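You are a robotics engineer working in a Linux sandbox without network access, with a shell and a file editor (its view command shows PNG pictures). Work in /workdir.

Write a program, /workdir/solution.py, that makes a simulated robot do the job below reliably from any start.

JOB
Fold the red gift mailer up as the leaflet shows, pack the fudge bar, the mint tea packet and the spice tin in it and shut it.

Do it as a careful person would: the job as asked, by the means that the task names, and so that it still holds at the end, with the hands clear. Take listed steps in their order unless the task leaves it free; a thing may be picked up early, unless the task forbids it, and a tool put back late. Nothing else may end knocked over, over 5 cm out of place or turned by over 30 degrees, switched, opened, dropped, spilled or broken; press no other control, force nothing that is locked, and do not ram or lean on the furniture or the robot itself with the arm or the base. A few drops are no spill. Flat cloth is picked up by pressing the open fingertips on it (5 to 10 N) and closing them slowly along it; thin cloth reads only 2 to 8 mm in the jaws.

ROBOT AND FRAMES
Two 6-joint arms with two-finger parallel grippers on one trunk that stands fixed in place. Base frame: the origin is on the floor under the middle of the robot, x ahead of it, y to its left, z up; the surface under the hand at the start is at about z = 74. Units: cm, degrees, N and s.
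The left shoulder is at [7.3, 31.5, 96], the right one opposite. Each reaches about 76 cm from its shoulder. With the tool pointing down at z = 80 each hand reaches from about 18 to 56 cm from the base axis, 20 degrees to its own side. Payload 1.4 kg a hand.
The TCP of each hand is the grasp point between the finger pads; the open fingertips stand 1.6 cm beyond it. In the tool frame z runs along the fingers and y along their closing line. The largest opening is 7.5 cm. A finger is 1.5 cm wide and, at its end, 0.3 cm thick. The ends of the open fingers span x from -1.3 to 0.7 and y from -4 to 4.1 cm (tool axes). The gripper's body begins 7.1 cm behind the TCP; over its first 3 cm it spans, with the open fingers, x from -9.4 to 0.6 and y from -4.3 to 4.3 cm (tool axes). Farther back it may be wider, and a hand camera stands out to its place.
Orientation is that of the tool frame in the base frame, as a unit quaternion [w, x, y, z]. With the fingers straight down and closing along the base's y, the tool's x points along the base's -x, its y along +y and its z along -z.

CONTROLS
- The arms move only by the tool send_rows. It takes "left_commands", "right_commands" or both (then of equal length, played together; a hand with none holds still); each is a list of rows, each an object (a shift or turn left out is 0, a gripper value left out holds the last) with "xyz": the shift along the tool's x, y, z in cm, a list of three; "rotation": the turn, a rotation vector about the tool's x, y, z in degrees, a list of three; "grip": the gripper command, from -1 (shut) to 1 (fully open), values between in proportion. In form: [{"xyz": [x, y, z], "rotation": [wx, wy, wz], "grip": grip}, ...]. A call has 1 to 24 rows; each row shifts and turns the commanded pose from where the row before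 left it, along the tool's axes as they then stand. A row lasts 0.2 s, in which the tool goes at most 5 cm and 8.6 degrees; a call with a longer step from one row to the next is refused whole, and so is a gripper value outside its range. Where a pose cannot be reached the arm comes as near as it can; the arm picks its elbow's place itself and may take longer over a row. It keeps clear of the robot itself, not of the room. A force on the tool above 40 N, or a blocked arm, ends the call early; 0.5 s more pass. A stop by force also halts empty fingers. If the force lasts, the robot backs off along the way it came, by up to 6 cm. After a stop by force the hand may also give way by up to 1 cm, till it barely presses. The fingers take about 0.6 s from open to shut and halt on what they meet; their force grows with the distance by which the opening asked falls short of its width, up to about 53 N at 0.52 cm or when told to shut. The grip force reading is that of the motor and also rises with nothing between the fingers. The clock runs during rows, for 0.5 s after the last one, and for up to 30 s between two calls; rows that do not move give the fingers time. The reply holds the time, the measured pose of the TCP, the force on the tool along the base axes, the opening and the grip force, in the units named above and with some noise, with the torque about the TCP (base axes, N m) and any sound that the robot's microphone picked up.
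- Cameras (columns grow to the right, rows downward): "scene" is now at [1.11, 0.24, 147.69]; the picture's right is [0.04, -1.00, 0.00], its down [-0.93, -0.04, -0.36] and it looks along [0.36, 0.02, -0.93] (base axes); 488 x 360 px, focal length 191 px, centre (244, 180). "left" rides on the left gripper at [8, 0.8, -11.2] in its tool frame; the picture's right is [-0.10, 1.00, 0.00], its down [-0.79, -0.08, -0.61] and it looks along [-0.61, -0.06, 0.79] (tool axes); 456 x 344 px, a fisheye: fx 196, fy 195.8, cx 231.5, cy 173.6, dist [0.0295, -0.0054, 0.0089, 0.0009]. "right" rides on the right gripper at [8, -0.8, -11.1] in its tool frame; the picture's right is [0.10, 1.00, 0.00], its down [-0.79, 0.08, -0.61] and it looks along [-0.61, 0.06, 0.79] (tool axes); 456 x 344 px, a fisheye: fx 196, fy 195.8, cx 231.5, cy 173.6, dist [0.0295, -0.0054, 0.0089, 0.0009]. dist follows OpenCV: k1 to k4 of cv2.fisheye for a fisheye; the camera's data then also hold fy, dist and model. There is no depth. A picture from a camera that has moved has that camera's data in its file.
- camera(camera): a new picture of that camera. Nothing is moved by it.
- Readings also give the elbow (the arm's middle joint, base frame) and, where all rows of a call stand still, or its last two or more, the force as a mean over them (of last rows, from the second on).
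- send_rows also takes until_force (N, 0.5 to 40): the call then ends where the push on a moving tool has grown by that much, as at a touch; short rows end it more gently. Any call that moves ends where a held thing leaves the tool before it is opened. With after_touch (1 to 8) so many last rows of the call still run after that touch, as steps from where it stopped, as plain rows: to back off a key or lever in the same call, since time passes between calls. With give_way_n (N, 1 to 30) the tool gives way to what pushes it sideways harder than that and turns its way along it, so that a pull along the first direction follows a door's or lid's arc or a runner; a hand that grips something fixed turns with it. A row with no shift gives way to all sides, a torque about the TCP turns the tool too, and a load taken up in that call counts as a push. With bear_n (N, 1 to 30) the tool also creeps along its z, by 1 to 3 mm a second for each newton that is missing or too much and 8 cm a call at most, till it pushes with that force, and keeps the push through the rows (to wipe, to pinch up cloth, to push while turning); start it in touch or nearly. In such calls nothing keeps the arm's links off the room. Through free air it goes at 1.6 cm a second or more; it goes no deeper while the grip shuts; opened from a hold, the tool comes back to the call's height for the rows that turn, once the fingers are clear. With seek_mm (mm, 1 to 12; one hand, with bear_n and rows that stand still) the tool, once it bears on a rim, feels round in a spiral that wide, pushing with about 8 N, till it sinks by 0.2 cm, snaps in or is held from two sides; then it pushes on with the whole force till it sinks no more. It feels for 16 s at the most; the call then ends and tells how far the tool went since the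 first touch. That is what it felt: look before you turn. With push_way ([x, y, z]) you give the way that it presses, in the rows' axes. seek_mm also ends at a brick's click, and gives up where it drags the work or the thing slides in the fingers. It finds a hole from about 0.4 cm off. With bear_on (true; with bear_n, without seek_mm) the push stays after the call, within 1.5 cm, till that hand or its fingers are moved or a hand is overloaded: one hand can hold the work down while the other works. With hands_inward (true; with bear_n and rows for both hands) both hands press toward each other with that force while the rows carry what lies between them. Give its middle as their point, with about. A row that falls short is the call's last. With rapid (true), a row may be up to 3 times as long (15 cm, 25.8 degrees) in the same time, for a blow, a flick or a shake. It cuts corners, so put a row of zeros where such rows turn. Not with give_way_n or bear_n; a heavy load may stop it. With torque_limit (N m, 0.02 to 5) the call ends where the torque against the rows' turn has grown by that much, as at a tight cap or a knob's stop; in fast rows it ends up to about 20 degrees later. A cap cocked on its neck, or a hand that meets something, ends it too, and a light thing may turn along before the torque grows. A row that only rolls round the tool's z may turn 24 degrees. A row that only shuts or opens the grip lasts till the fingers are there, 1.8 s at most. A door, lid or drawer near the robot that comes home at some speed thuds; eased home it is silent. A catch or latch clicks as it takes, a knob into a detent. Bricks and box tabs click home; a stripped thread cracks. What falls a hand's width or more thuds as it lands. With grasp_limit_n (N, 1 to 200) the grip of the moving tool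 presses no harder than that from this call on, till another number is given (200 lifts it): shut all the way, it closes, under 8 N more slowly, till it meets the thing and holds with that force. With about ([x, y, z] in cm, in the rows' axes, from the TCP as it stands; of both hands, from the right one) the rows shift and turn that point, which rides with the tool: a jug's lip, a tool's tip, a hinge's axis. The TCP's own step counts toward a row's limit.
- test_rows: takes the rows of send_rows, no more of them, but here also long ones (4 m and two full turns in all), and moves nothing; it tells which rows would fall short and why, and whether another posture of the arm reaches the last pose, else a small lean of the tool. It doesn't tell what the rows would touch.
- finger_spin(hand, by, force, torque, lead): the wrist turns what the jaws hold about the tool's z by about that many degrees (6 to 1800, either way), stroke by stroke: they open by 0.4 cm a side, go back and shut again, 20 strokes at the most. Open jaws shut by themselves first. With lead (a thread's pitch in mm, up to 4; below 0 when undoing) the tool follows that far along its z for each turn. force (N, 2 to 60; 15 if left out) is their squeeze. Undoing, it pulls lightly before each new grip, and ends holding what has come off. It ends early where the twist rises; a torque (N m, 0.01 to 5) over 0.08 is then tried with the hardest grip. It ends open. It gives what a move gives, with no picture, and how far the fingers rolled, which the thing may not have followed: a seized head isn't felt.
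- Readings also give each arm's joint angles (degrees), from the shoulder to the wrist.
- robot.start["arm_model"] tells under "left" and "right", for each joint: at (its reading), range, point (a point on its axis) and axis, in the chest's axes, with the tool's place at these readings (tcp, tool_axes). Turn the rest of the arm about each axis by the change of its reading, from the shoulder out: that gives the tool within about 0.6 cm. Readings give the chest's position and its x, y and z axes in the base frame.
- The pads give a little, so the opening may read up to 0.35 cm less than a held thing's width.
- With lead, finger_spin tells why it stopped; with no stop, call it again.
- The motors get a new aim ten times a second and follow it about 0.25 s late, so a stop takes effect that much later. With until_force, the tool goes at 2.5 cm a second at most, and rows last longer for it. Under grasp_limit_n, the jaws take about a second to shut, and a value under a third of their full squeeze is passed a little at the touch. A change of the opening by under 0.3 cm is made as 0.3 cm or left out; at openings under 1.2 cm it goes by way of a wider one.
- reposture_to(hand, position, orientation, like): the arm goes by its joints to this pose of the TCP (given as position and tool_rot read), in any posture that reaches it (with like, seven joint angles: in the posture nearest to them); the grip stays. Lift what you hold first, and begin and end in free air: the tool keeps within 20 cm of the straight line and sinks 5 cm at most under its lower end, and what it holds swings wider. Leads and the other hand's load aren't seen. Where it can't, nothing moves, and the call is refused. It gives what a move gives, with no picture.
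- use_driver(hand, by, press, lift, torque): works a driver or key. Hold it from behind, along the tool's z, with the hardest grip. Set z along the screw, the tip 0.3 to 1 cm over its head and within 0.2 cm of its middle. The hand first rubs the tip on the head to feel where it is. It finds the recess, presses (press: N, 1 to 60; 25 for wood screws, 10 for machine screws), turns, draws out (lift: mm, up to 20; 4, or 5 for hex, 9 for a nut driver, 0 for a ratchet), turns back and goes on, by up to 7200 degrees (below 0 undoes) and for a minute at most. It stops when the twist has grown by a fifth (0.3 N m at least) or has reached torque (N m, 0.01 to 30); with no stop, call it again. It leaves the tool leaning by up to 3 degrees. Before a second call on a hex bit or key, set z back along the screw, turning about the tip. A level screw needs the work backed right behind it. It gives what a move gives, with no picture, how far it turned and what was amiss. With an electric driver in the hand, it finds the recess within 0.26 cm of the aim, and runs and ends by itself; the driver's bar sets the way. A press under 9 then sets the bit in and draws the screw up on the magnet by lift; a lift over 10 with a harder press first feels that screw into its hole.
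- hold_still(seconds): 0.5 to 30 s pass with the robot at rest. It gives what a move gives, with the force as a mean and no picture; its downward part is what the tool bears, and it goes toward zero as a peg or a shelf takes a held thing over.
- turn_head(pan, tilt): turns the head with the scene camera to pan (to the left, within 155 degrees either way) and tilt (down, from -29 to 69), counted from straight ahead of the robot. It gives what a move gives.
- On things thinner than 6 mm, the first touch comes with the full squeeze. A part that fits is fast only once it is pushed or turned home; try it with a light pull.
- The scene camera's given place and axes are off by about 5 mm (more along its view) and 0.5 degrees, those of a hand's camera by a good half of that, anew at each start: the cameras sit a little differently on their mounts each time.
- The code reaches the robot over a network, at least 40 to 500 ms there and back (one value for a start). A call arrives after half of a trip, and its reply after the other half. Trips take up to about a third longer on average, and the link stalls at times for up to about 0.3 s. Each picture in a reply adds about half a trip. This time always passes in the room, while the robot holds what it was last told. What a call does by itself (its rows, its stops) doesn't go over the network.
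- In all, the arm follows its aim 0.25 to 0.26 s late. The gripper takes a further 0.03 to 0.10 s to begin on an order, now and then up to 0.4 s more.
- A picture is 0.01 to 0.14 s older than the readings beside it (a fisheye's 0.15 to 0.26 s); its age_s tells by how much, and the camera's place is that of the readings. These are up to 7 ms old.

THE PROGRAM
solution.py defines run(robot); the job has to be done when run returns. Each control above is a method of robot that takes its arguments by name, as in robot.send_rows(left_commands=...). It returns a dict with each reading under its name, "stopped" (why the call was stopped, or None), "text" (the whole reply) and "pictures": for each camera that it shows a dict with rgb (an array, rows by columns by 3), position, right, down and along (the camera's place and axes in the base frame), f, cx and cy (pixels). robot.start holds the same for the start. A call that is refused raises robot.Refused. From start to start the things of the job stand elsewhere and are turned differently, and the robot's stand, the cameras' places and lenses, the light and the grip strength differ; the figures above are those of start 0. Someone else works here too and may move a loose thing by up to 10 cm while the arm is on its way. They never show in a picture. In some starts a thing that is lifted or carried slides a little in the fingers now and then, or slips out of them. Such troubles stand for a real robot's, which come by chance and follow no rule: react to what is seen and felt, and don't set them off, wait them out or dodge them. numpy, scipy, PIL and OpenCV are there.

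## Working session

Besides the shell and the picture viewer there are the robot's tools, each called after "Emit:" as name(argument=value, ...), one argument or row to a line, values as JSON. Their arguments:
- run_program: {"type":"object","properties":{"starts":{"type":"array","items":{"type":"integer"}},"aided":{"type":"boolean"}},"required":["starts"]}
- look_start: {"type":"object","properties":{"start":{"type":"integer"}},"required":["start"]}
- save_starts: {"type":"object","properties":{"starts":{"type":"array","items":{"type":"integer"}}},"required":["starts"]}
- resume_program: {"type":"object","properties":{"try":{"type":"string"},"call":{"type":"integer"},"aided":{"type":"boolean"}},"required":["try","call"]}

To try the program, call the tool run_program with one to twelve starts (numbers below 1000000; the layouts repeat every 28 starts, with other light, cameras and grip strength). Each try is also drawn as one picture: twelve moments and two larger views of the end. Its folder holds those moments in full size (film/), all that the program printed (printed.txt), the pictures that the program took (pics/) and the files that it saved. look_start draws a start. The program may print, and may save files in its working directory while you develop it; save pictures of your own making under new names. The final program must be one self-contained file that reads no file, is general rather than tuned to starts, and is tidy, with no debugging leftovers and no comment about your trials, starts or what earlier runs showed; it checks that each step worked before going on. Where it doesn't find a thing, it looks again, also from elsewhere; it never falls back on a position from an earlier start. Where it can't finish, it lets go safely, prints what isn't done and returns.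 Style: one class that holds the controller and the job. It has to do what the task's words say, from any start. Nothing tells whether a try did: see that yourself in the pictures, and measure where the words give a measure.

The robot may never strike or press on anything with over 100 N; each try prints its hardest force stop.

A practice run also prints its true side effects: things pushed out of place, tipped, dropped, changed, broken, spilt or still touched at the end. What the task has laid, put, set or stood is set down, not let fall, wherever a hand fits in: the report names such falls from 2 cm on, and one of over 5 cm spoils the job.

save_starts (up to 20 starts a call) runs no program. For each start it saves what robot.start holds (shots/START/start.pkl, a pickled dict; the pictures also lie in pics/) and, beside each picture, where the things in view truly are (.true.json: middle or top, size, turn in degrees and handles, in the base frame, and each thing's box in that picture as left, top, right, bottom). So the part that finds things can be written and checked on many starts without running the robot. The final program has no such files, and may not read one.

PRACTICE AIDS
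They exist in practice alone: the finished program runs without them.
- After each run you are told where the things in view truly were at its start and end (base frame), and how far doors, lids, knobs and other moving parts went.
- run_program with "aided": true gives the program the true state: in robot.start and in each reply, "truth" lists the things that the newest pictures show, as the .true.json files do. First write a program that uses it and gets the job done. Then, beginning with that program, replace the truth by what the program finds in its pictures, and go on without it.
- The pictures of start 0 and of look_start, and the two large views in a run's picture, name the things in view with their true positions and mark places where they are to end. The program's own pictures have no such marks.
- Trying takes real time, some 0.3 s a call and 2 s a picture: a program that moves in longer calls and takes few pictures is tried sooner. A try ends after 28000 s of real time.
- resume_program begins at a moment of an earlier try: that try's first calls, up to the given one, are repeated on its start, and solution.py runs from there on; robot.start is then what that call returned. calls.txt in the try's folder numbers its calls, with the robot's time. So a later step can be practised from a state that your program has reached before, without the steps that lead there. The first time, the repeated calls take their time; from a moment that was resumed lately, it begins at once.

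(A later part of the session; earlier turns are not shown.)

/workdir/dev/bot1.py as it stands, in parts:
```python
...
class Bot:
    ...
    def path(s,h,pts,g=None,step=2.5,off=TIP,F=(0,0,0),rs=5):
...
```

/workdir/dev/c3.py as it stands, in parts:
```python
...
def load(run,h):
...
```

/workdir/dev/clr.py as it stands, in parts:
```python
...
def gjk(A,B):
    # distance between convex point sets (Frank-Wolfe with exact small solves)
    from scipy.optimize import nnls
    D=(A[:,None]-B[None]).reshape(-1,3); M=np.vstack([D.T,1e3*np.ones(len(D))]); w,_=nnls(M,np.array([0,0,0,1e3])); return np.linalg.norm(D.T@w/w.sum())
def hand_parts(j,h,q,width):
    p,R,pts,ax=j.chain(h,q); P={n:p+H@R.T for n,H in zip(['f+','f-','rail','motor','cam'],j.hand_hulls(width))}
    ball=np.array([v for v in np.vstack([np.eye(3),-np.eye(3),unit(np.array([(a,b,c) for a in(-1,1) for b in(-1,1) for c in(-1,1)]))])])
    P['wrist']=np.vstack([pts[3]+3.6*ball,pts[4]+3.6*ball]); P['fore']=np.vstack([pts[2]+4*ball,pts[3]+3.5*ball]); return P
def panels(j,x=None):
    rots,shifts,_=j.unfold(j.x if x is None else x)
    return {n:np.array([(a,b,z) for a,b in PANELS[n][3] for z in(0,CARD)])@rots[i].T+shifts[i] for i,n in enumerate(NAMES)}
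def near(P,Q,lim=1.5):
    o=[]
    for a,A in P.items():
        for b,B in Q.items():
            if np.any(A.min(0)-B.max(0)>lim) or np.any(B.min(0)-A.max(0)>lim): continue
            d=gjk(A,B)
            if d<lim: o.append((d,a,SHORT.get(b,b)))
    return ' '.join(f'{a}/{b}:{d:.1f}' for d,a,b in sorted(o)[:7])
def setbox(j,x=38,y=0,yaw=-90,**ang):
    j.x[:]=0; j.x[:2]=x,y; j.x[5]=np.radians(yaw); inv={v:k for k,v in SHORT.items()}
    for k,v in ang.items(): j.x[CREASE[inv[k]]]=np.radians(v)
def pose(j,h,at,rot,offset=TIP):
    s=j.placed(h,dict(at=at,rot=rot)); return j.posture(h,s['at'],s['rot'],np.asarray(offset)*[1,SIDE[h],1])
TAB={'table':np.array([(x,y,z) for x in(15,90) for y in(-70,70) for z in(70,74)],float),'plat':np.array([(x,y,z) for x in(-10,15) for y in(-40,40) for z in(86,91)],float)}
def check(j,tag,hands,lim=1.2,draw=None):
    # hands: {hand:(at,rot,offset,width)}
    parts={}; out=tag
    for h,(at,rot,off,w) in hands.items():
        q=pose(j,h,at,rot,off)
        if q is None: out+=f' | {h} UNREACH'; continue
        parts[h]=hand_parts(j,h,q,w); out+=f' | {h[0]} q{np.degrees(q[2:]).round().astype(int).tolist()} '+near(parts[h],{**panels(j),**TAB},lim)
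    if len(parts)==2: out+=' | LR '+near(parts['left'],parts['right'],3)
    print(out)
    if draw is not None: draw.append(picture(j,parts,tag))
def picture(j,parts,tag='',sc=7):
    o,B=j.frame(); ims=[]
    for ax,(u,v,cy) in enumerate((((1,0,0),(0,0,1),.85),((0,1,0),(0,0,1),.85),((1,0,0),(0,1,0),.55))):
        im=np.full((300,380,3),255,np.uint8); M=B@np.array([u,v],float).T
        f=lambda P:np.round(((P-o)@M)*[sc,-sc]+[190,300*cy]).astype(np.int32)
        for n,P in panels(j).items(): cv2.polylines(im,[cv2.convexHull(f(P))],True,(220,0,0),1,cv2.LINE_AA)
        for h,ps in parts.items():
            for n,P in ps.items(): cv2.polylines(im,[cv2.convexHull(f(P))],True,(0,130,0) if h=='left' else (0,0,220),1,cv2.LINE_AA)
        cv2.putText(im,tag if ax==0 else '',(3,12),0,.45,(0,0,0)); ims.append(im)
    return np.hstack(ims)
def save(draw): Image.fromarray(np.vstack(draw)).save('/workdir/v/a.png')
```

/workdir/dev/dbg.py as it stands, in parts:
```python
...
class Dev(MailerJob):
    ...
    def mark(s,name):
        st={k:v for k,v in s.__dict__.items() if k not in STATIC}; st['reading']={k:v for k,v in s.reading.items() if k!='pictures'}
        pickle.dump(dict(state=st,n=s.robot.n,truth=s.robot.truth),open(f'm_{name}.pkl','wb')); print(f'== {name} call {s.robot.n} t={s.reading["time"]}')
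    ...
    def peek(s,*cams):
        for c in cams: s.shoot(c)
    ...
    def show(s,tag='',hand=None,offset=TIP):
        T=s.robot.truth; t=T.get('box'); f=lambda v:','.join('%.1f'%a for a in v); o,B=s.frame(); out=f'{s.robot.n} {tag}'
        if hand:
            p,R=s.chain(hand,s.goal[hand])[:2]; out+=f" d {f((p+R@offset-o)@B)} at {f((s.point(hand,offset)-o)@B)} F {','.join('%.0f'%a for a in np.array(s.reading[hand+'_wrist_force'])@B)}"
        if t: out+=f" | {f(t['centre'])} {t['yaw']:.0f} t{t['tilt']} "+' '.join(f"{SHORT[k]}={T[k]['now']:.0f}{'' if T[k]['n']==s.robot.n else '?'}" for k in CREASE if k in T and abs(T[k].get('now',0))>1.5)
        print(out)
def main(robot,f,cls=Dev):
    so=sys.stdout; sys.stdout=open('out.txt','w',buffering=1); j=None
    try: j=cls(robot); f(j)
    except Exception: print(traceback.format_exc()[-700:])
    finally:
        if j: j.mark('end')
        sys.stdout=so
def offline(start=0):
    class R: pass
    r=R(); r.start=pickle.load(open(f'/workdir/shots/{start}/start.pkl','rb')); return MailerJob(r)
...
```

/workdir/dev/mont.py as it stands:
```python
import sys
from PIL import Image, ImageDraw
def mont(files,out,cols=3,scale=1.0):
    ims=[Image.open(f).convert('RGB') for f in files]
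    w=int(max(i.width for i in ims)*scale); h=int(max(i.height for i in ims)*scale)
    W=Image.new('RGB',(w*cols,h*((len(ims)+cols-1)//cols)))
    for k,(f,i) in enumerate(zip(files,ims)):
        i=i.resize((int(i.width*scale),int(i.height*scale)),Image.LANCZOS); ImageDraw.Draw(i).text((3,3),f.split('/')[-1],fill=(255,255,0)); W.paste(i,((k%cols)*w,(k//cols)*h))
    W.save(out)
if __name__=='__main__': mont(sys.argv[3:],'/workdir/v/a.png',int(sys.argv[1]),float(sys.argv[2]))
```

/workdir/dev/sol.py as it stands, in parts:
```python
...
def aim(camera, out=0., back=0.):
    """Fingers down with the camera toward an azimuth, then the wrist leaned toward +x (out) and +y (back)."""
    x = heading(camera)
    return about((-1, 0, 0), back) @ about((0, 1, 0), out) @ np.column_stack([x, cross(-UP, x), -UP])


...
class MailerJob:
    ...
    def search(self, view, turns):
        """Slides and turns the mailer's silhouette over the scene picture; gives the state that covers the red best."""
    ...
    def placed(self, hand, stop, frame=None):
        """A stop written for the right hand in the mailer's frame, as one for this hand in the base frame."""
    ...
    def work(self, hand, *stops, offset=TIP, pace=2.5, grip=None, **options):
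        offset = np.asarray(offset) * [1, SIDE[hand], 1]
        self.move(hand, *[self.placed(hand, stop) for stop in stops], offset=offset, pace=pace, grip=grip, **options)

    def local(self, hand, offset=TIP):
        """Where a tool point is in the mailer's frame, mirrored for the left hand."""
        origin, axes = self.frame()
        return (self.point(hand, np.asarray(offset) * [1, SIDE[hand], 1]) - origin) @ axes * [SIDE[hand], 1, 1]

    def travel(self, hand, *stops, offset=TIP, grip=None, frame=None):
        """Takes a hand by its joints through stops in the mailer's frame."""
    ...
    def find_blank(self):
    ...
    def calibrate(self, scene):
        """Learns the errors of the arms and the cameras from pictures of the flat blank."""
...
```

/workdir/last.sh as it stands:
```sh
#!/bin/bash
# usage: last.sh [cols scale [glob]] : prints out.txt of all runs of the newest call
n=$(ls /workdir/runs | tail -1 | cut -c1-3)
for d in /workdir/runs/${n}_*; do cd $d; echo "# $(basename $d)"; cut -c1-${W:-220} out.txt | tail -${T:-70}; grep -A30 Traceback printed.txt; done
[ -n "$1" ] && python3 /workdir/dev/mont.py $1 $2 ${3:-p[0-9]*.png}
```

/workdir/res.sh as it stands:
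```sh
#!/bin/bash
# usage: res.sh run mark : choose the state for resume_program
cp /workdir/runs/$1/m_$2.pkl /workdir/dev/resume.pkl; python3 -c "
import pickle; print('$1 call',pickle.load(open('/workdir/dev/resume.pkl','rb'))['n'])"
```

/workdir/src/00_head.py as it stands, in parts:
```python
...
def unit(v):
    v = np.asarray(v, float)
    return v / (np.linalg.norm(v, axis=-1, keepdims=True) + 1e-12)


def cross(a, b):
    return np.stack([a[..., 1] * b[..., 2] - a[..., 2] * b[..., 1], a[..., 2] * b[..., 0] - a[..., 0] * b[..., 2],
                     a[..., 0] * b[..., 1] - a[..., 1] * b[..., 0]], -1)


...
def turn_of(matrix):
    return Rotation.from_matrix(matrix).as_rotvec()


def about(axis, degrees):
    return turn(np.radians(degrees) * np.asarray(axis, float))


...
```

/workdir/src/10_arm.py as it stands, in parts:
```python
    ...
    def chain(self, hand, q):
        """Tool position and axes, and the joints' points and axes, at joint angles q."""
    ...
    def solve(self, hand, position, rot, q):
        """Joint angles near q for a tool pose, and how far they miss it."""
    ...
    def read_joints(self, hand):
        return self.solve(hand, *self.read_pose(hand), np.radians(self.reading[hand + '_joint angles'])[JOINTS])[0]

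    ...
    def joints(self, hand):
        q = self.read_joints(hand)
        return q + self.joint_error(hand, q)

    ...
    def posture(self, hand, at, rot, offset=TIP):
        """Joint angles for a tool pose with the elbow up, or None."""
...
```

```bash
cd /workdir; cat > dev/exp.py <<'E'
from dbg import *
def trial(j,h,tag,*a,**k):
    try: return trial1(j,h,tag,*a,**k)
    except Trouble as e: print(tag,e)
def trial1(j,h,tag,e,n,rot,off,N,names,grip=1,top=1.6,lead=1.2,step=.3):
    e=np.array([*e,0.]); n=np.array([*n,0.]); off=np.array(off); T=j.robot.truth
    j.travel(h,dict(at=e+lead*n+[0,0,4],rot=rot),offset=off,grip=grip)
    j.work(h,dict(at=e+lead*n+[0,0,1]),dict(at=e+lead*n+[0,0,-.4],pace=.5),offset=off); z0=j.local(h,off)[2]
    j.work(h,dict(at=e+[0,0,z0-.15]),dict(push=-N*n+[0,0,-1]),dict(push=-N*n+[0,0,-1]),offset=off,pace=.4); p=j.local(h,off); out=f'{tag} z0 {z0:.2f} edge {(p-e)@n:.2f} z {p[2]:.2f}:'
    for z in np.arange(step,top+.01,step):
        j.work(h,dict(at=p+[0,0,z],push=-N*n),offset=off); q=j.local(h,off)
        out+=f' [{(q-p)@n:.2f} {q[2]-p[2]:.2f} '+'/'.join('%.0f'%T[k]['now'] for k in names)+']'
        if (q-p)@n<-1.5: break
    j.work(h,dict(at=q+[0,0,.3]),dict(at=e+2*n+[0,0,q[2]+.5]),dict(at=e+2*n+[0,0,4]),offset=off)
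    print(out,'rest','/'.join('%.0f'%T[k]['now'] for k in names),T['box']['centre'],T['box']['yaw']); return sum(T[k]['now'] for k in names)
E
cat > solution.py <<'E'
import sys; sys.path.insert(0,'/workdir/dev')
from exp import *
def job(j):
    j.calibrate(j.find_blank()); j.mark('cal'); j.show()
    H,Wk='left','right'; ho=np.array((.7,0,1.6)); r=aim(0,30,5)
    j.travel(H,dict(at=(2,1,7),rot=aim(0,30,0)),offset=ho,grip=1)
    j.work(H,dict(at=(2,1,1.2)),dict(at=(2,1,.2),pace=.5),dict(push=(0,0,-27)),offset=ho); j.peek('scene')
    for N in (4,7,10):
        for tag,rot,off,g in (('pad8',aim(0,10,-8),(.2,3.75,1.6),1),('shut',aim(0,10,-14),(.2,-.3,1.6),-1),('pad20',aim(0,10,-20),(.2,3.75,1.6),1)):
            r=trial(j,Wk,f'front {tag} N{N}',(4,-12.95),(0,-1),rot,off,N,['front'],grip=g,top=3.3,step=.4)
            if r and r>3: j.peek('scene'); return
def run(robot): main(robot,job)
E
```

```text
(no output)
```

Emit:
run_program(
  starts=[12],
  aided=true,
)

```text
start 12: the program ran to its end; ended at 110 s after 69 calls; force stops 0; side effects: treats is still touched; picture: runs/021_start12/film.png
truly, at the start (base frame, cm): red gift mailer middle [42.2, 1.8, 74.1], turned -96.0 degrees; fudge bar middle [56.1, 19.9, 74.9], turned 15.0 degrees; red gift mailer inside top [42.6, 1.8, 74.3], turned -96.0 degrees; mint tea packet middle [46.1, 33.8, 74.9], turned 78.0 degrees; spice tin middle [44.4, -36.0, 74.9], turned -123.0 degrees; red gift mailer right front ear middle [31.9, -8.7, 74.1], turned to -0.0 degrees (shut 90.0, open 0.0); red gift mailer right wall top middle [40.5, -15.1, 74.1], turned to 0.0 degrees (shut 90.0, open 0.0); red gift mailer right outer wall middle [40.9, -11.1, 74.1], turned to -0.0 degrees (shut 90.0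, open 0.0); red gift mailer right inner wall middle [40.1, -19.0, 74.1], turned to 0.0 degrees (shut 90.0, open 0.0); red gift mailer front wall middle [33.0, 2.8, 74.1], turned to -0.0 degrees (shut 90.0, open 0.0); red gift mailer right back ear middle [50.1, -10.6, 74.1], turned to 0.0 degrees (shut 90.0, open 0.0); red gift mailer back wall middle [51.5, 0.8, 74.1], turned to -0.0 degrees (shut 90.0, open 0.0); red gift mailer left front ear middle [34.3, 14.2, 74.1], turned to -0.0 degrees (shut 90.0, open 0.0); red gift mailer right lid wing middle [59.4, -11.0, 74.1], turned to 0.0 degrees (shut 90.0, open 0.0); red gift mailer left outer wall middle [43.6, 14.7, 74.1], turned to -0.0 degrees (shut 90.0, open 0.0); red gift mailer lid middle [60.6, -0.1, 74.1], turned to -0.0 degrees (shut 90.0, open 0.0)
truly, at the end (base frame, cm): red gift mailer middle [42.2, 1.8, 74.1], turned -96.0 degrees; fudge bar middle [56.1, 19.9, 74.9], turned 15.0 degrees; red gift mailer inside top [42.6, 1.8, 74.3], turned -96.0 degrees; mint tea packet middle [46.1, 33.8, 74.9], turned 78.0 degrees; red gift mailer front wall middle [33.0, 2.8, 74.1], turned to 0.0 degrees (shut 90.0, open 0.0); red gift mailer right front ear middle [31.9, -8.7, 74.2], turned to 0.0 degrees (shut 90.0, open 0.0); red gift mailer back wall middle [51.5, 0.8, 74.1], turned to 0.0 degrees (shut 90.0, open 0.0); red gift mailer left outer wall middle [43.6, 14.7, 74.1], turned to 0.0 degrees (shut 90.0, open 0.0); red gift mailer left back ear middle [52.5, 12.3, 74.1], turned to 0.0 degrees (shut 90.0, open 0.0); red gift mailer right outer wall middle [40.9, -11.1, 74.1], turned to 0.0 degrees (shut 90.0, open 0.0); red gift mailer left front ear middle [34.3, 14.2, 74.2], turned to 0.0 degrees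 (shut 90.0, open 0.0); red gift mailer left wall top middle [44.0, 18.7, 74.1], turned to -0.0 degrees (shut 90.0, open 0.0); red gift mailer right back ear middle [50.2, -10.6, 74.1], turned to 0.0 degrees (shut 90.0, open 0.0); red gift mailer right wall top middle [40.5, -15.1, 74.1], turned to -0.0 degrees (shut 90.0, open 0.0); red gift mailer lid middle [60.6, -0.1, 74.1], turned to -0.0 degrees (shut 90.0, open 0.0); red gift mailer left inner wall middle [44.4, 22.6, 74.1], turned to -0.0 degrees (shut 90.0, open 0.0)
truly, parts that move: red gift mailer right front ear turns from 90 (shut) to 0 (open) degrees: -0 at the start, -0 to -0 on the way, 0 at the end; red gift mailer right wall top turns from 90 (shut) to 0 (open) degrees: 0 at the start, 0 to 0 on the way, -0 at the end; red gift mailer right outer wall turns from 90 (shut) to 0 (open) degrees: -0 at the start, -0 to -0 on the way, 0 at the end; red gift mailer right inner wall turns from 90 (shut) to 0 (open) degrees: 0 at the start, 0 to 0 on the way, -0 at the end; red gift mailer front wall turns from 90 (shut) to 0 (open) degrees: -0 at the start, -0 to -0 on the way, 0 at the end; red gift mailer right back ear turns from 90 (shut) to 0 (open) degrees: 0 at the start, 0 to 0 on the way, 0 at the end; red gift mailer back wall turns from 90 (shut) to 0 (open) degrees: -0 at the start, -0 to -0 on the way, 0 at the end; red gift mailer left front ear turns from 90 (shut) to 0 (open) degrees: -0 at the start, -0 to -0 on the way, 0 at the end
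```

```bash
cd /workdir; W=400 ./last.sh
```

```text
# 021_start12
== cal call 35 t=56.7
35  | 42.2,1.8,74.1 -96 t0 
NOTE 39 right hand out of reach, approached as far as the arm can row 15 (row 15: the arm would meet the other arm; short by 2.8 cm and 4.0 degrees)
front pad8 N4 right hand out of reach, approached as far as the arm can: row 15 (row 15: the arm would meet the other arm; short by 2.8 cm and 4.0 degrees)
NOTE 40 right hand out of reach, approached as far as the arm can row 1 (row 1: the arm would meet the other arm; short by 2.7 cm and 4.0 degrees)
front shut N4 right hand out of reach, approached as far as the arm can: row 1 (row 1: the arm would meet the other arm; short by 2.7 cm and 4.0 degrees)
NOTE 52 right hand out of reach, approached as far as the arm can row 2 (row 2: the arm would meet the robot's body; short by 2.0 cm and 3.0 degrees)
front pad20 N4 right hand out of reach, approached as far as the arm can: row 2 (row 2: the arm would meet the robot's body; short by 2.0 cm and 3.0 degrees)
NOTE 53 right hand out of reach, approached as far as the arm can row 2 (row 2: the arm would meet the other arm; short by 0.8 cm and 1.0 degrees)
front pad8 N7 right hand out of reach, approached as far as the arm can: row 2 (row 2: the arm would meet the other arm; short by 0.8 cm and 1.0 degrees)
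NOTE 58 right hand out of reach, approached as far as the arm can row 1 (row 1: the arm would meet the other arm; short by 1.5 cm and 3.0 degrees)
front shut N7 right hand out of reach, approached as far as the arm can: row 1 (row 1: the arm would meet the other arm; short by 1.5 cm and 3.0 degrees)
NOTE 61 right hand out of reach, approached as far as the arm can row 5 (row 5: the arm would meet the other arm; short by 2.0 cm and 4.0 degrees)
front pad20 N7 right hand out of reach, approached as far as the arm can: row 5 (row 5: the arm would meet the other arm; short by 2.0 cm and 4.0 degrees)
NOTE 62 right hand out of reach, approached as far as the arm can row 1 (row 1: the arm would meet the other arm; short by 2.2 cm and 5.0 degrees)
front pad8 N10 right hand out of reach, approached as far as the arm can: row 1 (row 1: the arm would meet the other arm; short by 2.2 cm and 5.0 degrees)
NOTE 66 right hand out of reach, approached as far as the arm can row 1 (row 1: the arm would meet the other arm; short by 0.5 cm and 0.0 degrees)
front shut N10 right hand out of reach, approached as far as the arm can: row 1 (row 1: the arm would meet the other arm; short by 0.5 cm and 0.0 degrees)
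NOTE 69 right hand out of reach, approached as far as the arm can row 4 (row 4: the arm would meet the other arm; short by 0.4 cm and 0.0 degrees)
front pad20 N10 right hand out of reach, approached as far as the arm can: row 4 (row 4: the arm would meet the other arm; short by 0.4 cm and 0.0 degrees)
== end call 69 t=109.4
```

```bash
cd /workdir; ./res.sh 021_start12 cal; cat > solution.py <<'E'
import sys; sys.path.insert(0,'/workdir/dev')
from exp import *
def job(j):
    rng=np.random.default_rng(1); j.x[:2]=40,0; j.x[5]=-np.pi/2; out=[]
    for k in range(14):
        cam=rng.choice([0,0,-90,-45]); at=np.array([rng.uniform(0,6),rng.uniform(-5,5),rng.uniform(6,12)])
        try: j.travel('left',dict(at=at,rot=aim(cam,rng.uniform(5,45),rng.uniform(-20,10))),grip=rng.choice([-1,1]))
        except Trouble as e: print(e); continue
        for m in range(14):
            at2=np.array([rng.uniform(-12,2),rng.uniform(-16,14),rng.uniform(3,14)]); rot=aim(rng.choice([0,0,-90,-45]),rng.uniform(0,40),rng.uniform(-20,15))
            s0=j.placed('right',dict(at=at2+[22,0,0],rot=rot)); s1=j.placed('right',dict(at=at2,rot=rot))
            if j.posture('right',s0['at'],s0['rot']) is None or j.posture('right',s1['at'],s1['rot']) is None: continue
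            P=[(s['at']-s['rot']@TIP,s['rot']) for s in [dict(s0,at=s0['at']+(s1['at']-s0['at'])*t) for t in np.linspace(0,1,23)]]
            rows=[]; p0,r0=j.commanded['right']
            for p,r in P: rows.append(dict(xyz=(r0.T@(p-p0)).tolist(),rotation=np.degrees(turn_of(r0.T@r)).tolist())); p0,r0=p,r
            try: r=j.robot.r.test_rows(right_commands=rows)
            except Exception as e: print(str(e)[:200]); continue
            out.append(dict(P=P,text=r['text'],ql=j.read_joints('left'),cl=j.commanded['left'],w=j.reading['left_gripper_width']))
    pickle.dump(out,open('probe.pkl','wb')); print(len(out))
    for o in out[:4]: print(o['text'][:500])
def run(robot): main(robot,job)
E
```

```text
021_start12 call 35
```

Emit:
resume_program(
  try="021_start12",
  call=35,
  aided=true,
)

```text
start 12: the program ran to its end; ended at 137 s after 168 calls; force stops 0; side effects: none; picture: runs/022_start12/film.png
truly, at the start (base frame, cm): red gift mailer middle [42.2, 1.8, 74.1], turned -96.0 degrees; fudge bar middle [56.1, 19.9, 74.9], turned 15.0 degrees; red gift mailer inside top [42.6, 1.8, 74.3], turned -96.0 degrees; mint tea packet middle [46.1, 33.8, 74.9], turned 78.0 degrees; spice tin middle [44.4, -36.0, 74.9], turned -123.0 degrees; red gift mailer right front ear middle [31.9, -8.7, 74.1], turned to -0.0 degrees (shut 90.0, open 0.0); red gift mailer right wall top middle [40.5, -15.1, 74.1], turned to 0.0 degrees (shut 90.0, open 0.0); red gift mailer right outer wall middle [40.9, -11.1, 74.1], turned to -0.0 degrees (shut 90.0, open 0.0); red gift mailer right inner wall middle [40.1, -19.0, 74.1], turned to 0.0 degrees (shut 90.0, open 0.0); red gift mailer front wall middle [33.0, 2.8, 74.1], turned to -0.0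 degrees (shut 90.0, open 0.0); red gift mailer right back ear middle [50.1, -10.6, 74.1], turned to 0.0 degrees (shut 90.0, open 0.0); red gift mailer back wall middle [51.5, 0.8, 74.1], turned to -0.0 degrees (shut 90.0, open 0.0); red gift mailer left front ear middle [34.3, 14.2, 74.1], turned to -0.0 degrees (shut 90.0, open 0.0); red gift mailer right lid wing middle [59.4, -11.0, 74.1], turned to 0.0 degrees (shut 90.0, open 0.0); red gift mailer left outer wall middle [43.6, 14.7, 74.1], turned to -0.0 degrees (shut 90.0, open 0.0); red gift mailer lid middle [60.6, -0.1, 74.1], turned to -0.0 degrees (shut 90.0, open 0.0)
truly, at the end (base frame, cm): red gift mailer middle [42.2, 1.8, 74.1], turned -96.0 degrees; fudge bar middle [56.1, 19.9, 74.9], turned 15.0 degrees; red gift mailer inside top [42.6, 1.8, 74.3], turned -96.0 degrees; mint tea packet middle [46.1, 33.8, 74.9], turned 78.0 degrees; spice tin middle [44.4, -36.0, 74.9], turned -123.0 degrees; red gift mailer left outer wall middle [43.6, 14.7, 74.1], turned to -0.0 degrees (shut 90.0, open 0.0); red gift mailer back wall middle [51.5, 0.8, 74.1], turned to -0.0 degrees (shut 90.0, open 0.0); red gift mailer left back ear middle [52.5, 12.3, 74.1], turned to 0.0 degrees (shut 90.0, open 0.0); red gift mailer left wall top middle [44.0, 18.7, 74.1], turned to 0.0 degrees (shut 90.0, open 0.0); red gift mailer front wall middle [33.0, 2.8, 74.1], turned to -0.0 degrees (shut 90.0, open 0.0); red gift mailer left front ear middle [34.3, 14.2, 74.1], turned to -0.0 degrees (shut 90.0, open 0.0); red gift mailer left inner wall middle [44.4, 22.6, 74.1], turned to 0.0 degrees (shut 90.0, open 0.0); red gift mailer lid middle [60.6, -0.1, 74.1], turned to -0.0 degrees (shut 90.0, open 0.0); red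 gift mailer left lid wing middle [61.7, 10.7, 74.1], turned to 0.0 degrees (shut 90.0, open 0.0); red gift mailer right back ear middle [50.1, -10.6, 74.1], turned to 0.0 degrees (shut 90.0, open 0.0); red gift mailer right outer wall middle [40.9, -11.1, 74.1], turned to -0.0 degrees (shut 90.0, open 0.0)
truly, parts that move: red gift mailer right front ear turns from 90 (shut) to 0 (open) degrees: -0 at the start, -0 to -0 on the way, -0 at the end; red gift mailer right wall top turns from 90 (shut) to 0 (open) degrees: 0 at the start, 0 to 0 on the way, 0 at the end; red gift mailer right outer wall turns from 90 (shut) to 0 (open) degrees: -0 at the start, -0 to -0 on the way, -0 at the end; red gift mailer right inner wall turns from 90 (shut) to 0 (open) degrees: 0 at the start, 0 to 0 on the way, 0 at the end; red gift mailer front wall turns from 90 (shut) to 0 (open) degrees: -0 at the start, -0 to -0 on the way, -0 at the end; red gift mailer right back ear turns from 90 (shut) to 0 (open) degrees: 0 at the start, 0 to 0 on the way, 0 at the end; red gift mailer back wall turns from 90 (shut) to 0 (open) degrees: -0 at the start, -0 to -0 on the way, -0 at the end; red gift mailer left front ear turns from 90 (shut) to 0 (open) degrees: -0 at the start, -0 to -0 on the way, -0 at the end
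```

```bash
cd /workdir; W=600 ./last.sh
```

```text
# 022_start12
154
right hand would fall short: row 20, 21, 22, 23 (row 20: the arm would meet the other arm; short by 0.4 cm and 0.0 degrees; no clear posture reaches the last pose from here; it does with the tool turned by [10.0, 9.0, 6.0] degrees about the base axes)
right hand would fall short: row 12, 13, 14, 15, 16, 17, 18, 19, 20, 21, 22, 23 (row 12: the arm would meet the other arm; short by 1.1 cm and 0.0 degrees; no clear posture reaches the last pose from here; it does with the tool turned by [19.0, 20.0, 12.0] degrees about the base axes)
right hand would fall short: row 7, 8, 9, 10, 11, 12, 13, 14, 15, 16, 17, 18, 19, 20, 21, 22, 23 (row 7: the arm would meet the other arm; short by 0.9 cm and 0.0 degrees; no clear posture reaches the last pose from here; it does with the tool turned by [0.0, -15.0, -3.0] degrees about the base axes)
every row is in reach
== end call 49 t=133.1
```

```bash
cd /workdir/dev; cat > t2.py <<'E'
from clr import *
import re
j=offline(12); O=pickle.load(open('../runs/022_start12/probe.pkl','rb')); R=[]
for o in O:
    m=re.search(r'row (\d+): the arm would meet the other arm; short by ([\d.]+)',o['text'])
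    if not m: continue
    k=int(m[1])-1
    if k<1: continue
    p,r=o['P'][k]; p=p+unit(o['P'][0][0]-p)*min(1,float(m[2])); q=j.posture('right',p,r,np.zeros(3))
    if q is None: continue
    A=hand_parts(j,'right',q,7.5); B=hand_parts(j,'left',o['ql'],o['w'])
    d=sorted((gjk(A[a],B[b]),a,b) for a in A for b in B); R.append((d[0][0],o['w'],d[:2]))
for d,w,l in sorted(R): print('%.1f'%w,' '.join(f'{a}/{b}:{x:.1f}' for x,a,b in l),end=' | ')
E
python3 t2.py
```

```text
7.5 rail/rail:0.0 f+/motor:0.0 | 7.5 rail/rail:0.0 rail/f-:0.0 | 0.0 f+/rail:0.0 rail/f+:0.0 | 0.0 rail/rail:0.0 rail/f+:0.0 | 0.0 f+/f-:0.0 rail/f-:0.0 | 7.5 rail/rail:0.0 rail/motor:0.0 | 7.5 f+/rail:0.0 f+/f-:0.0 | 0.0 f-/rail:0.0 rail/rail:0.0 | 0.0 motor/rail:0.0 f+/f+:0.0 | 0.0 rail/f-:0.0 rail/motor:0.0 | 7.5 f-/rail:0.0 rail/f-:0.0 | 0.0 f+/f+:0.0 rail/f-:0.0 | 7.5 f+/rail:0.0 f+/f-:0.0 | 0.0 motor/f-:0.0 motor/rail:0.0 | 0.0 f-/rail:0.0 f-/f-:0.0 | 0.0 f+/rail:0.0 rail/rail:0.0 | 7.5 f-/f-:0.0 rail/f-:0.0 | 7.5 rail/f-:0.0 motor/rail:0.0 | 7.5 motor/f-:0.0 f+/rail:0.0 | 0.0 f+/rail:0.0 rail/f-:0.0 | 0.0 motor/rail:0.0 f+/rail:0.0 | 7.5 f+/f-:0.0 rail/f-:0.0 | 7.5 rail/rail:0.0 f+/rail:0.0 | 7.5 rail/rail:0.0 f+/f-:0.0 | 7.5 f+/motor:0.0 f+/rail:0.0 | 0.0 f-/cam:0.0 rail/cam:0.0 | 0.0 rail/f-:0.0 rail/f+:0.0 | 0.0 f+/f-:0.0 f+/f+:0.0 | 7.5 f+/f-:0.0 f+/rail:0.0 | 0.0 rail/wrist:0.0 f-/motor:0.0 | 7.5 f+/f-:0.0 rail/rail:1.0 | 7.5 cam/rail:0.0 rail/rail:0.0 | 0.0 rail/motor:0.0 rail/f-:0.0 | 7.5 f+/f-:0.0 f+/rail:0.0 | 7.5 motor/f-:0.0 rail/rail:0.0 | 7.5 rail/f-:0.0 rail/motor:0.0 | 7.5 f-/motor:0.0 rail/motor:0.0 | 7.5 rail/motor:0.0 f+/f-:0.0 | 7.5 f+/rail:0.0 f+/motor:0.0 | 7.5 f-/rail:0.0 rail/rail:0.0 | 7.5 f-/f-:0.0 f-/rail:0.2 | 0.0 f+/rail:0.0 rail/rail:0.0 | 7.5 f+/f+:0.0 f+/rail:0.0 |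 0.0 rail/cam:0.0 f+/cam:0.5 | 7.5 rail/rail:0.0 rail/f+:0.0 | 0.0 motor/f+:0.0 f+/f-:0.0 | 7.5 f+/f+:0.0 rail/f+:0.0 | 7.5 f+/f-:0.0 f-/f+:0.0 | 7.5 f+/f-:0.0 rail/f-:1.2 | 7.5 rail/f-:0.0 f-/rail:0.0 | 0.0 f-/f+:0.0 rail/f-:0.0 | 0.0 rail/rail:0.0 f+/rail:0.0 | 7.5 f-/f-:0.0 motor/f-:0.0 | 7.5 rail/f-:0.0 f+/f-:0.0 | 7.5 f+/f-:0.0 rail/rail:0.0 | 0.0 wrist/rail:0.0 rail/f+:1.0 | 7.5 rail/f-:0.0 f+/f-:0.0 | 7.5 rail/f+:0.0 f+/f+:0.0 | 0.0 wrist/fore:0.0 f-/cam:0.0 | 7.5 motor/rail:0.0 rail/motor:0.0 | 7.5 f+/rail:0.0 f+/motor:0.0 | 7.5 rail/f+:0.0 f+/f+:0.0 | 0.0 f+/f-:0.0 f+/f+:0.0 | 7.5 rail/f-:0.0 f-/rail:0.0 | 7.5 f+/f-:0.0 rail/f-:1.0 | 7.5 rail/cam:0.0 motor/cam:0.2 | 7.5 rail/f-:0.0 f+/f-:0.0 | 7.5 motor/f-:0.0 rail/f-:0.0 | 0.0 f-/rail:0.0 rail/rail:0.2 | 7.5 rail/f+:0.0 f+/f+:0.3 | 7.5 rail/f-:0.0 f+/f-:1.7 | 7.5 f+/f-:0.2 motor/rail:0.8 | 7.5 f+/f-:0.4 wrist/rail:1.3 | 7.5 f+/f-:0.6 rail/f-:0.8 | 7.5 cam/f+:0.8 cam/f-:1.7 | 0.0 rail/rail:1.2 wrist/rail:1.8 | 7.5 wrist/f-:1.5 wrist/rail:2.2 | 7.5 rail/f-:1.5 f-/f+:1.8 | 7.5 f-/f-:1.6 wrist/fore:2.9 | 0.0 f+/f-:1.8 wrist/rail:2.0 | 0.0 wrist/rail:2.0 wrist/f+:2.6 | 0.0 wrist/rail:2.4 wrist/f-:3.4 | 0.0 rail/rail:2.5 motor/rail:3.1 | 0.0 wrist/rail:2.5 rail/rail:2.6 | 0.0 f+/f-:2.8 wrist/rail:3.0 | 7.5 wrist/rail:2.8 wrist/f-:3.2 | 0.0 wrist/rail:3.2 wrist/f-:3.9 | 
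```

```bash
cd /workdir/dev; cat > t2.py <<'E'
from clr import *
j=offline(12); S=pickle.load(open('../runs/021_start12/m_end.pkl','rb'))['state']; j.__dict__.update(S); D=[]
P={h:hand_parts(j,h,j.solve(h,*j.commanded[h],j.goal[h])[0],7.5) for h in HANDS}; print(near(P['left'],P['right'],6)); D.append(picture(j,P,'cmd'))
P={h:hand_parts(j,h,j.joints(h),7.5) for h in HANDS}; print(near(P['left'],P['right'],6)); D.append(picture(j,P,'true')); save(D)
E
python3 t2.py; grep -n "" ../runs/021_start12/calls.txt | sed -n 36,42p | cut -c1-200
```

```text
rail/f-:1.2 motor/f-:2.0 f-/f-:2.8 motor/rail:2.9 f-/f+:3.1 wrist/f-:3.2 fore/f-:3.3
f-/f-:0.4 rail/f-:2.1 f-/rail:2.3 motor/f-:3.9 rail/rail:4.0 f-/motor:5.0 motor/rail:5.7
36:36 61.5 s send_rows
37:37 64.5 s send_rows
38:38 64.8 s camera
39:39 68.8 s send_rows
40:40 69.8 s send_rows
41:41 71.0 s send_rows
42:42 72.8 s send_rows
```

View /workdir/v/a.png

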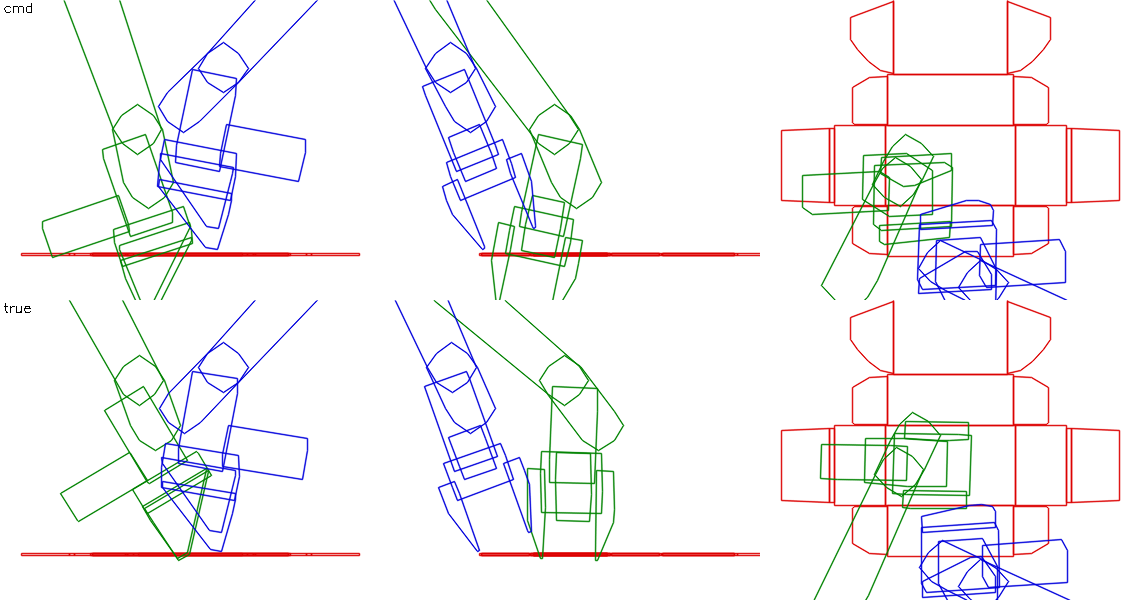

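View /workdir/runs/021_start12/film.png

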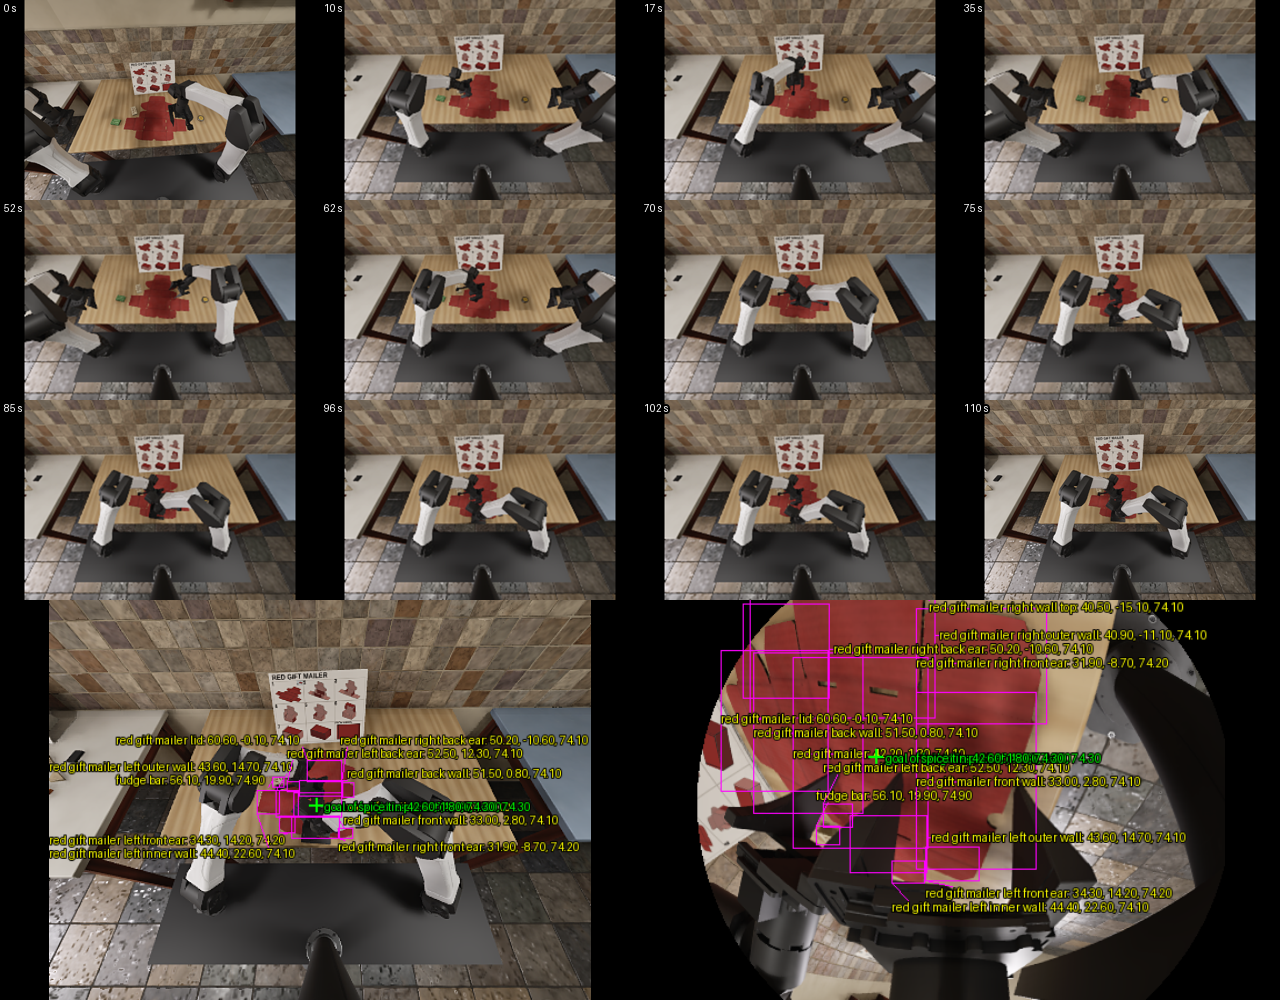

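```bash
cd /workdir/dev; python3 - <<'E'
s=open('clr.py').read()
s=s.replace("pts[3]+3.6*ball,pts[4]+3.6*ball","pts[3]+5*ball,pts[4]+5*ball").replace("pts[2]+4*ball,pts[3]+3.5*ball","pts[2]+5*ball,pts[3]+5*ball")
a=s.index("def check("); b=s.index("def picture")
s=s[:a]+'''def check(j,tag,hands,lim=1.2,draw=None):
    # hands: {hand:(at,rot,offset,width[,push])}
    parts={}; cmd={}; out=tag
    for h,(at,rot,off,w,*push) in hands.items():
        q=pose(j,h,at,rot,off)
        if q is None: out+=f' | {h} UNREACH'; continue
        parts[h]=cmd[h]=hand_parts(j,h,q,w); out+=f' | {h[0]} q{np.degrees(q[2:]).round().astype(int).tolist()} '+near(parts[h],{**panels(j),**TAB},lim)
        if push:
            p,R,pts,ax=j.chain(h,q); F=j.placed(h,dict(push=push[0]))['push']; t=cross(ax,p+R@(np.array(off)*[1,SIDE[h],1])-pts)@F; qc=q+t*(1/STIFFNESS+GIVE); cmd[h]=hand_parts(j,h,qc,w)
            L=j.arms[h]['limits']
            if np.any(qc<L[:,0]) or np.any(qc>L[:,1]): out+=f' LIMIT{np.degrees(qc).round().astype(int).tolist()}'
            n=near(cmd[h],{'plat':TAB['plat']},2); out+=' cmd:'+n if n else ''
    if len(parts)==2: out+=' | LR '+near(parts['left'],parts['right'],2.5)[:40]+' | cmd '+near(cmd['left'],cmd['right'],2.5)[:40]
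    print(out)
    if draw is not None: draw.append(picture(j,parts,tag))
'''+s[b:]
open('clr.py','w').write(s)
E
cat > t1.py <<'E'
from clr import *
j=offline(12); D=[]
for a in (0,30,60):
    setbox(j,42,2,-96,front=a); R=about((-1,0,0),a)
    for x,hx,hl,hb in ((5,3,30,12),(6,2,35,10),(6,0,40,15)):
        at=[0,-5.65,0]+R@[x,-7.3,0]
        check(j,f'a{a} {x} {hx}',{'right':(at,aim(0,15,-14),(.2,-.3,1.6),0,(0,10,0)),'left':((hx,4.5,.3),aim(0,hl,hb),(.7,-3.75,1.6),7.5,(0,0,-20))},lim=.01)
E
python3 t1.py
```

```text
a0 5 3 | r q[124, 5, 96, -29] f-/table:0.0 f-/front:0.0 f+/table:0.0 | l q[75, 50, 58, -66] f+/base:0.0 | LR  | cmd 
a0 6 2 | r q[127, 4, 95, -29] f-/front:0.0 f-/table:0.0 f+/table:0.0 | l q[81, 42, 54, -65] f+/base:0.0 | LR  | cmd 
a0 6 0 | r q[127, 4, 95, -29] f-/front:0.0 f-/table:0.0 f+/table:0.0 | l q[74, 47, 48, -63] f+/base:0.0 | LR  | cmd 
a30 5 3 | r q[122, 14, 95, -30] f-/front:0.0 | l q[75, 50, 58, -66] f+/base:0.0 | LR  | cmd f-/f-:2.5
a30 6 2 | r q[124, 13, 95, -31] f-/front:0.0 | l q[81, 42, 54, -65] f+/base:0.0 | LR  | cmd 
a30 6 0 | r q[124, 13, 95, -31] f-/front:0.0 | l q[74, 47, 48, -63] f+/base:0.0 | LR  | cmd 
a60 5 3 | r q[116, 20, 94, -34] f-/front:0.0 | l q[75, 50, 58, -66] f+/base:0.0 | LR  | cmd 
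a60 6 2 | r q[119, 19, 93, -35] f-/front:0.0 | l q[81, 42, 54, -65] f+/base:0.0 | LR  | cmd 
a60 6 0 | r q[119, 19, 93, -35] f-/front:0.0 | l q[74, 47, 48, -63] f+/base:0.0 | LR  | cmd 
```

```bash
cd /workdir; cat > solution.py <<'E'
import sys; sys.path.insert(0,'/workdir/dev')
from exp import *
def job(j):
    H,Wk='left','right'; ho=np.array((.5,0,1.6))
    j.travel(H,dict(at=(0,4,7),rot=aim(0,38,12)),offset=ho,grip=-1)
    j.work(H,dict(at=(0,4,1.2)),dict(at=(0,4,.2),pace=.5),dict(push=(0,0,-22)),offset=ho); j.peek('scene'); j.show('hold',H,ho)
    for N in (4,7,10):
        for tag,rot,off,g in (('pad8',aim(0,10,-8),(.2,3.75,1.6),1),('shut',aim(0,10,-14),(.2,-.3,1.6),-1)):
            r=trial(j,Wk,f'front {tag} N{N}',(5,-12.95),(0,-1),rot,off,N,['front'],grip=g,top=3.3,step=.4)
            if r and r>3: j.peek('scene'); return
def run(robot): main(robot,job)
E
```

```text
(no output)
```

Emit:
resume_program(
  try="021_start12",
  call=35,
  aided=true,
)

```text
start 12: the program ran to its end; ended at 126 s after 41 calls; force stops 0; side effects: treats is still touched; picture: runs/023_start12/film.png
truly, at the start (base frame, cm): red gift mailer middle [42.2, 1.8, 74.1], turned -96.0 degrees; fudge bar middle [56.1, 19.9, 74.9], turned 15.0 degrees; red gift mailer inside top [42.6, 1.8, 74.3], turned -96.0 degrees; mint tea packet middle [46.1, 33.8, 74.9], turned 78.0 degrees; spice tin middle [44.4, -36.0, 74.9], turned -123.0 degrees; red gift mailer right front ear middle [31.9, -8.7, 74.1], turned to -0.0 degrees (shut 90.0, open 0.0); red gift mailer right wall top middle [40.5, -15.1, 74.1], turned to 0.0 degrees (shut 90.0, open 0.0); red gift mailer right outer wall middle [40.9, -11.1, 74.1], turned to -0.0 degrees (shut 90.0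, open 0.0); red gift mailer right inner wall middle [40.1, -19.0, 74.1], turned to 0.0 degrees (shut 90.0, open 0.0); red gift mailer front wall middle [33.0, 2.8, 74.1], turned to -0.0 degrees (shut 90.0, open 0.0); red gift mailer right back ear middle [50.1, -10.6, 74.1], turned to 0.0 degrees (shut 90.0, open 0.0); red gift mailer back wall middle [51.5, 0.8, 74.1], turned to -0.0 degrees (shut 90.0, open 0.0); red gift mailer left front ear middle [34.3, 14.2, 74.1], turned to -0.0 degrees (shut 90.0, open 0.0); red gift mailer right lid wing middle [59.4, -11.0, 74.1], turned to 0.0 degrees (shut 90.0, open 0.0); red gift mailer left outer wall middle [43.6, 14.7, 74.1], turned to -0.0 degrees (shut 90.0, open 0.0); red gift mailer lid middle [60.6, -0.1, 74.1], turned to -0.0 degrees (shut 90.0, open 0.0)
truly, at the end (base frame, cm): red gift mailer middle [43.5, 1.8, 74.1], turned -91.0 degrees; fudge bar middle [56.1, 19.9, 74.9], turned 15.0 degrees; red gift mailer inside top [43.9, 1.8, 74.3], turned -91.0 degrees; mint tea packet middle [46.1, 33.8, 74.9], turned 78.0 degrees; spice tin middle [44.4, -36.0, 74.9], turned -123.0 degrees; red gift mailer back wall middle [52.8, 1.7, 74.2], turned to 0.0 degrees (shut 90.0, open 0.0); red gift mailer front wall middle [34.2, 1.9, 74.2], turned to 0.1 degrees (shut 90.0, open 0.0); red gift mailer right front ear middle [34.2, -9.6, 74.2], turned to 0.0 degrees (shut 90.0, open 0.0); red gift mailer left back ear middle [52.7, 13.2, 74.2], turned to 0.1 degrees (shut 90.0, open 0.0); red gift mailer right back ear middle [52.5, -9.9, 74.2], turned to 0.1 degrees (shut 90.0, open 0.0); red gift mailer right outer wall middle [43.3, -11.2, 74.2], turned to 0.0 degrees (shut 90.0, open 0.0); red gift mailer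 left outer wall middle [43.6, 14.8, 74.2], turned to 0.0 degrees (shut 90.0, open 0.0); red gift mailer lid middle [61.9, 1.6, 74.2], turned to -0.0 degrees (shut 90.0, open 0.0); red gift mailer right wall top middle [43.3, -15.2, 74.2], turned to -0.0 degrees (shut 90.0, open 0.0); red gift mailer left front ear middle [34.4, 13.4, 74.2], turned to 0.2 degrees (shut 90.0, open 0.0); red gift mailer left wall top middle [43.6, 18.8, 74.2], turned to 0.0 degrees (shut 90.0, open 0.0)
truly, parts that move: red gift mailer right front ear turns from 90 (shut) to 0 (open) degrees: -0 at the start, -0 to -0 on the way, 0 at the end; red gift mailer right wall top turns from 90 (shut) to 0 (open) degrees: 0 at the start, 0 to 0 on the way, -0 at the end; red gift mailer right outer wall turns from 90 (shut) to 0 (open) degrees: -0 at the start, -0 to -0 on the way, 0 at the end; red gift mailer right inner wall turns from 90 (shut) to 0 (open) degrees: 0 at the start, 0 to 0 on the way, 0 at the end; red gift mailer front wall turns from 90 (shut) to 0 (open) degrees: -0 at the start, -0 to 7.6 on the way, 0.1 at the end; red gift mailer right back ear turns from 90 (shut) to 0 (open) degrees: 0 at the start, 0 to 0.1 on the way, 0.1 at the end; red gift mailer back wall turns from 90 (shut) to 0 (open) degrees: -0 at the start, -0 to -0 on the way, 0 at the end; red gift mailer left front ear turns from 90 (shut) to 0 (open) degrees: -0 at the start, -0 to 0.2 on the way, 0.2 at the end
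```

```bash
cd /workdir; W=400 ./last.sh
```

```text
# 023_start12
38 hold d -0.0,4.0,0.2 at 0.3,3.4,-0.3 F 0,1,23 | 42.2,1.8,74.1 -96 t0 
front pad8 N4 z0 0.46 edge -0.22 z 0.60: [-0.09 0.18 1] [-0.11 0.61 4] [-0.99 1.24 0] [-2.38 2.06 0] rest 0 [42.2, 1.8, 74.1] -96.0
front shut N4 z0 0.58 edge -1.58 z 1.38: [-2.28 1.33 0] rest 0 [42.2, 1.8, 74.1] -96.0
front pad8 N7 z0 0.46 edge -0.38 z 0.64: [-0.38 0.31 2] [-0.38 0.60 5] [-0.45 0.98 8] [-0.66 1.35 2] [-4.38 3.08 0] rest 0 [42.5, 1.8, 74.1] -95.0
NOTE 65 right hand out of reach, approached as far as the arm can row 5 (row 5: the arm would meet the other arm; short by 2.2 cm and 2.0 degrees)
front shut N7 right hand out of reach, approached as far as the arm can: row 5 (row 5: the arm would meet the other arm; short by 2.2 cm and 2.0 degrees)
front pad8 N10 z0 0.44 edge -0.99 z 0.55: [-1.12 0.19 0] [-6.34 2.28 0] rest 0 [43.5, 1.8, 74.1] -91.0
NOTE 76 right hand out of reach, approached as far as the arm can row 6 (row 6: the arm would meet the other arm; short by 1.3 cm and 1.0 degrees)
front shut N10 right hand out of reach, approached as far as the arm can: row 6 (row 6: the arm would meet the other arm; short by 1.3 cm and 1.0 degrees)
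== end call 76 t=125.6
```

```bash
cd /workdir; python3 - <<'E'
s=open('dev/exp.py').read()
s=s.replace("lead=1.2,step=.3):","lead=1.2,step=.3,press=1):")
s=s.replace("dict(push=-N*n+[0,0,-1]),dict(push=-N*n+[0,0,-1]),offset","dict(push=-N*n+[0,0,-2]),dict(push=-N*n+[0,0,-press],rows=3),dict(push=-N*n+[0,0,-1.5]),offset")
s=s.replace("out+=f' [{(q-p)@n:.2f} {q[2]-p[2]:.2f} '+'/'.join('%.0f'%T[k]['now'] for k in names)+']'","out+=f' [{(q-p)@n:.1f} {q[2]-p[2]:.1f} '+'/'.join('%.0f'%T[k]['now'] for k in names)+']'").replace("<-1.5: break","<-1.2: break")
open('dev/exp.py','w').write(s)
E
cat > solution.py <<'E'
import sys; sys.path.insert(0,'/workdir/dev')
from exp import *
def job(j):
    H,Wk='left','right'; ho=np.array((.5,0,1.6))
    j.travel(H,dict(at=(5,-3,7),rot=aim(-90,20,0)),offset=ho,grip=-1)
    j.work(H,dict(at=(5,-3,1.2)),dict(at=(5,-3,.2),pace=.5),dict(push=(0,0,-22)),offset=ho); j.peek('scene'); j.show('hold',H,ho)
    E=[('right front ear',(14.05,-8.6)),('right back ear',(14.05,8.6))]; k=0
    for tag,rot,off,g,pr in (('pad4',aim(-90,4.5),(.1,-3.75,1.6),1,2),('pad4 press',aim(-90,4.5),(.1,-3.75,1.6),1,14),('pad15',aim(-90,15),(.1,-3.75,1.6),1,2),('pad15 press',aim(-90,15),(.1,-3.75,1.6),1,14),
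        ('pad30',aim(-90,30),(.1,-3.75,1.6),1,2),('pad50',aim(-90,50),(.1,-3.75,1.6),1,2),('pad50 press',aim(-90,50),(.1,-3.75,1.6),1,10),('shut0',aim(-90,0),(.1,.3,1.6),-1,2),('shut10 press',aim(-90,10),(.1,.3,1.6),-1,14),('shut25',aim(-90,25),(.1,.3,1.6),-1,2),('shut45',aim(-90,45),(.1,.3,1.6),-1,2)):
        r=trial(j,Wk,tag,E[k][1],(1,0),rot,off,4,[E[k][0]],grip=g,top=2.2,step=.25,press=pr)
        if r and r>2.5: k+=1
        if k>1: break
def run(robot): main(robot,job)
E
```

```text
(no output)
```

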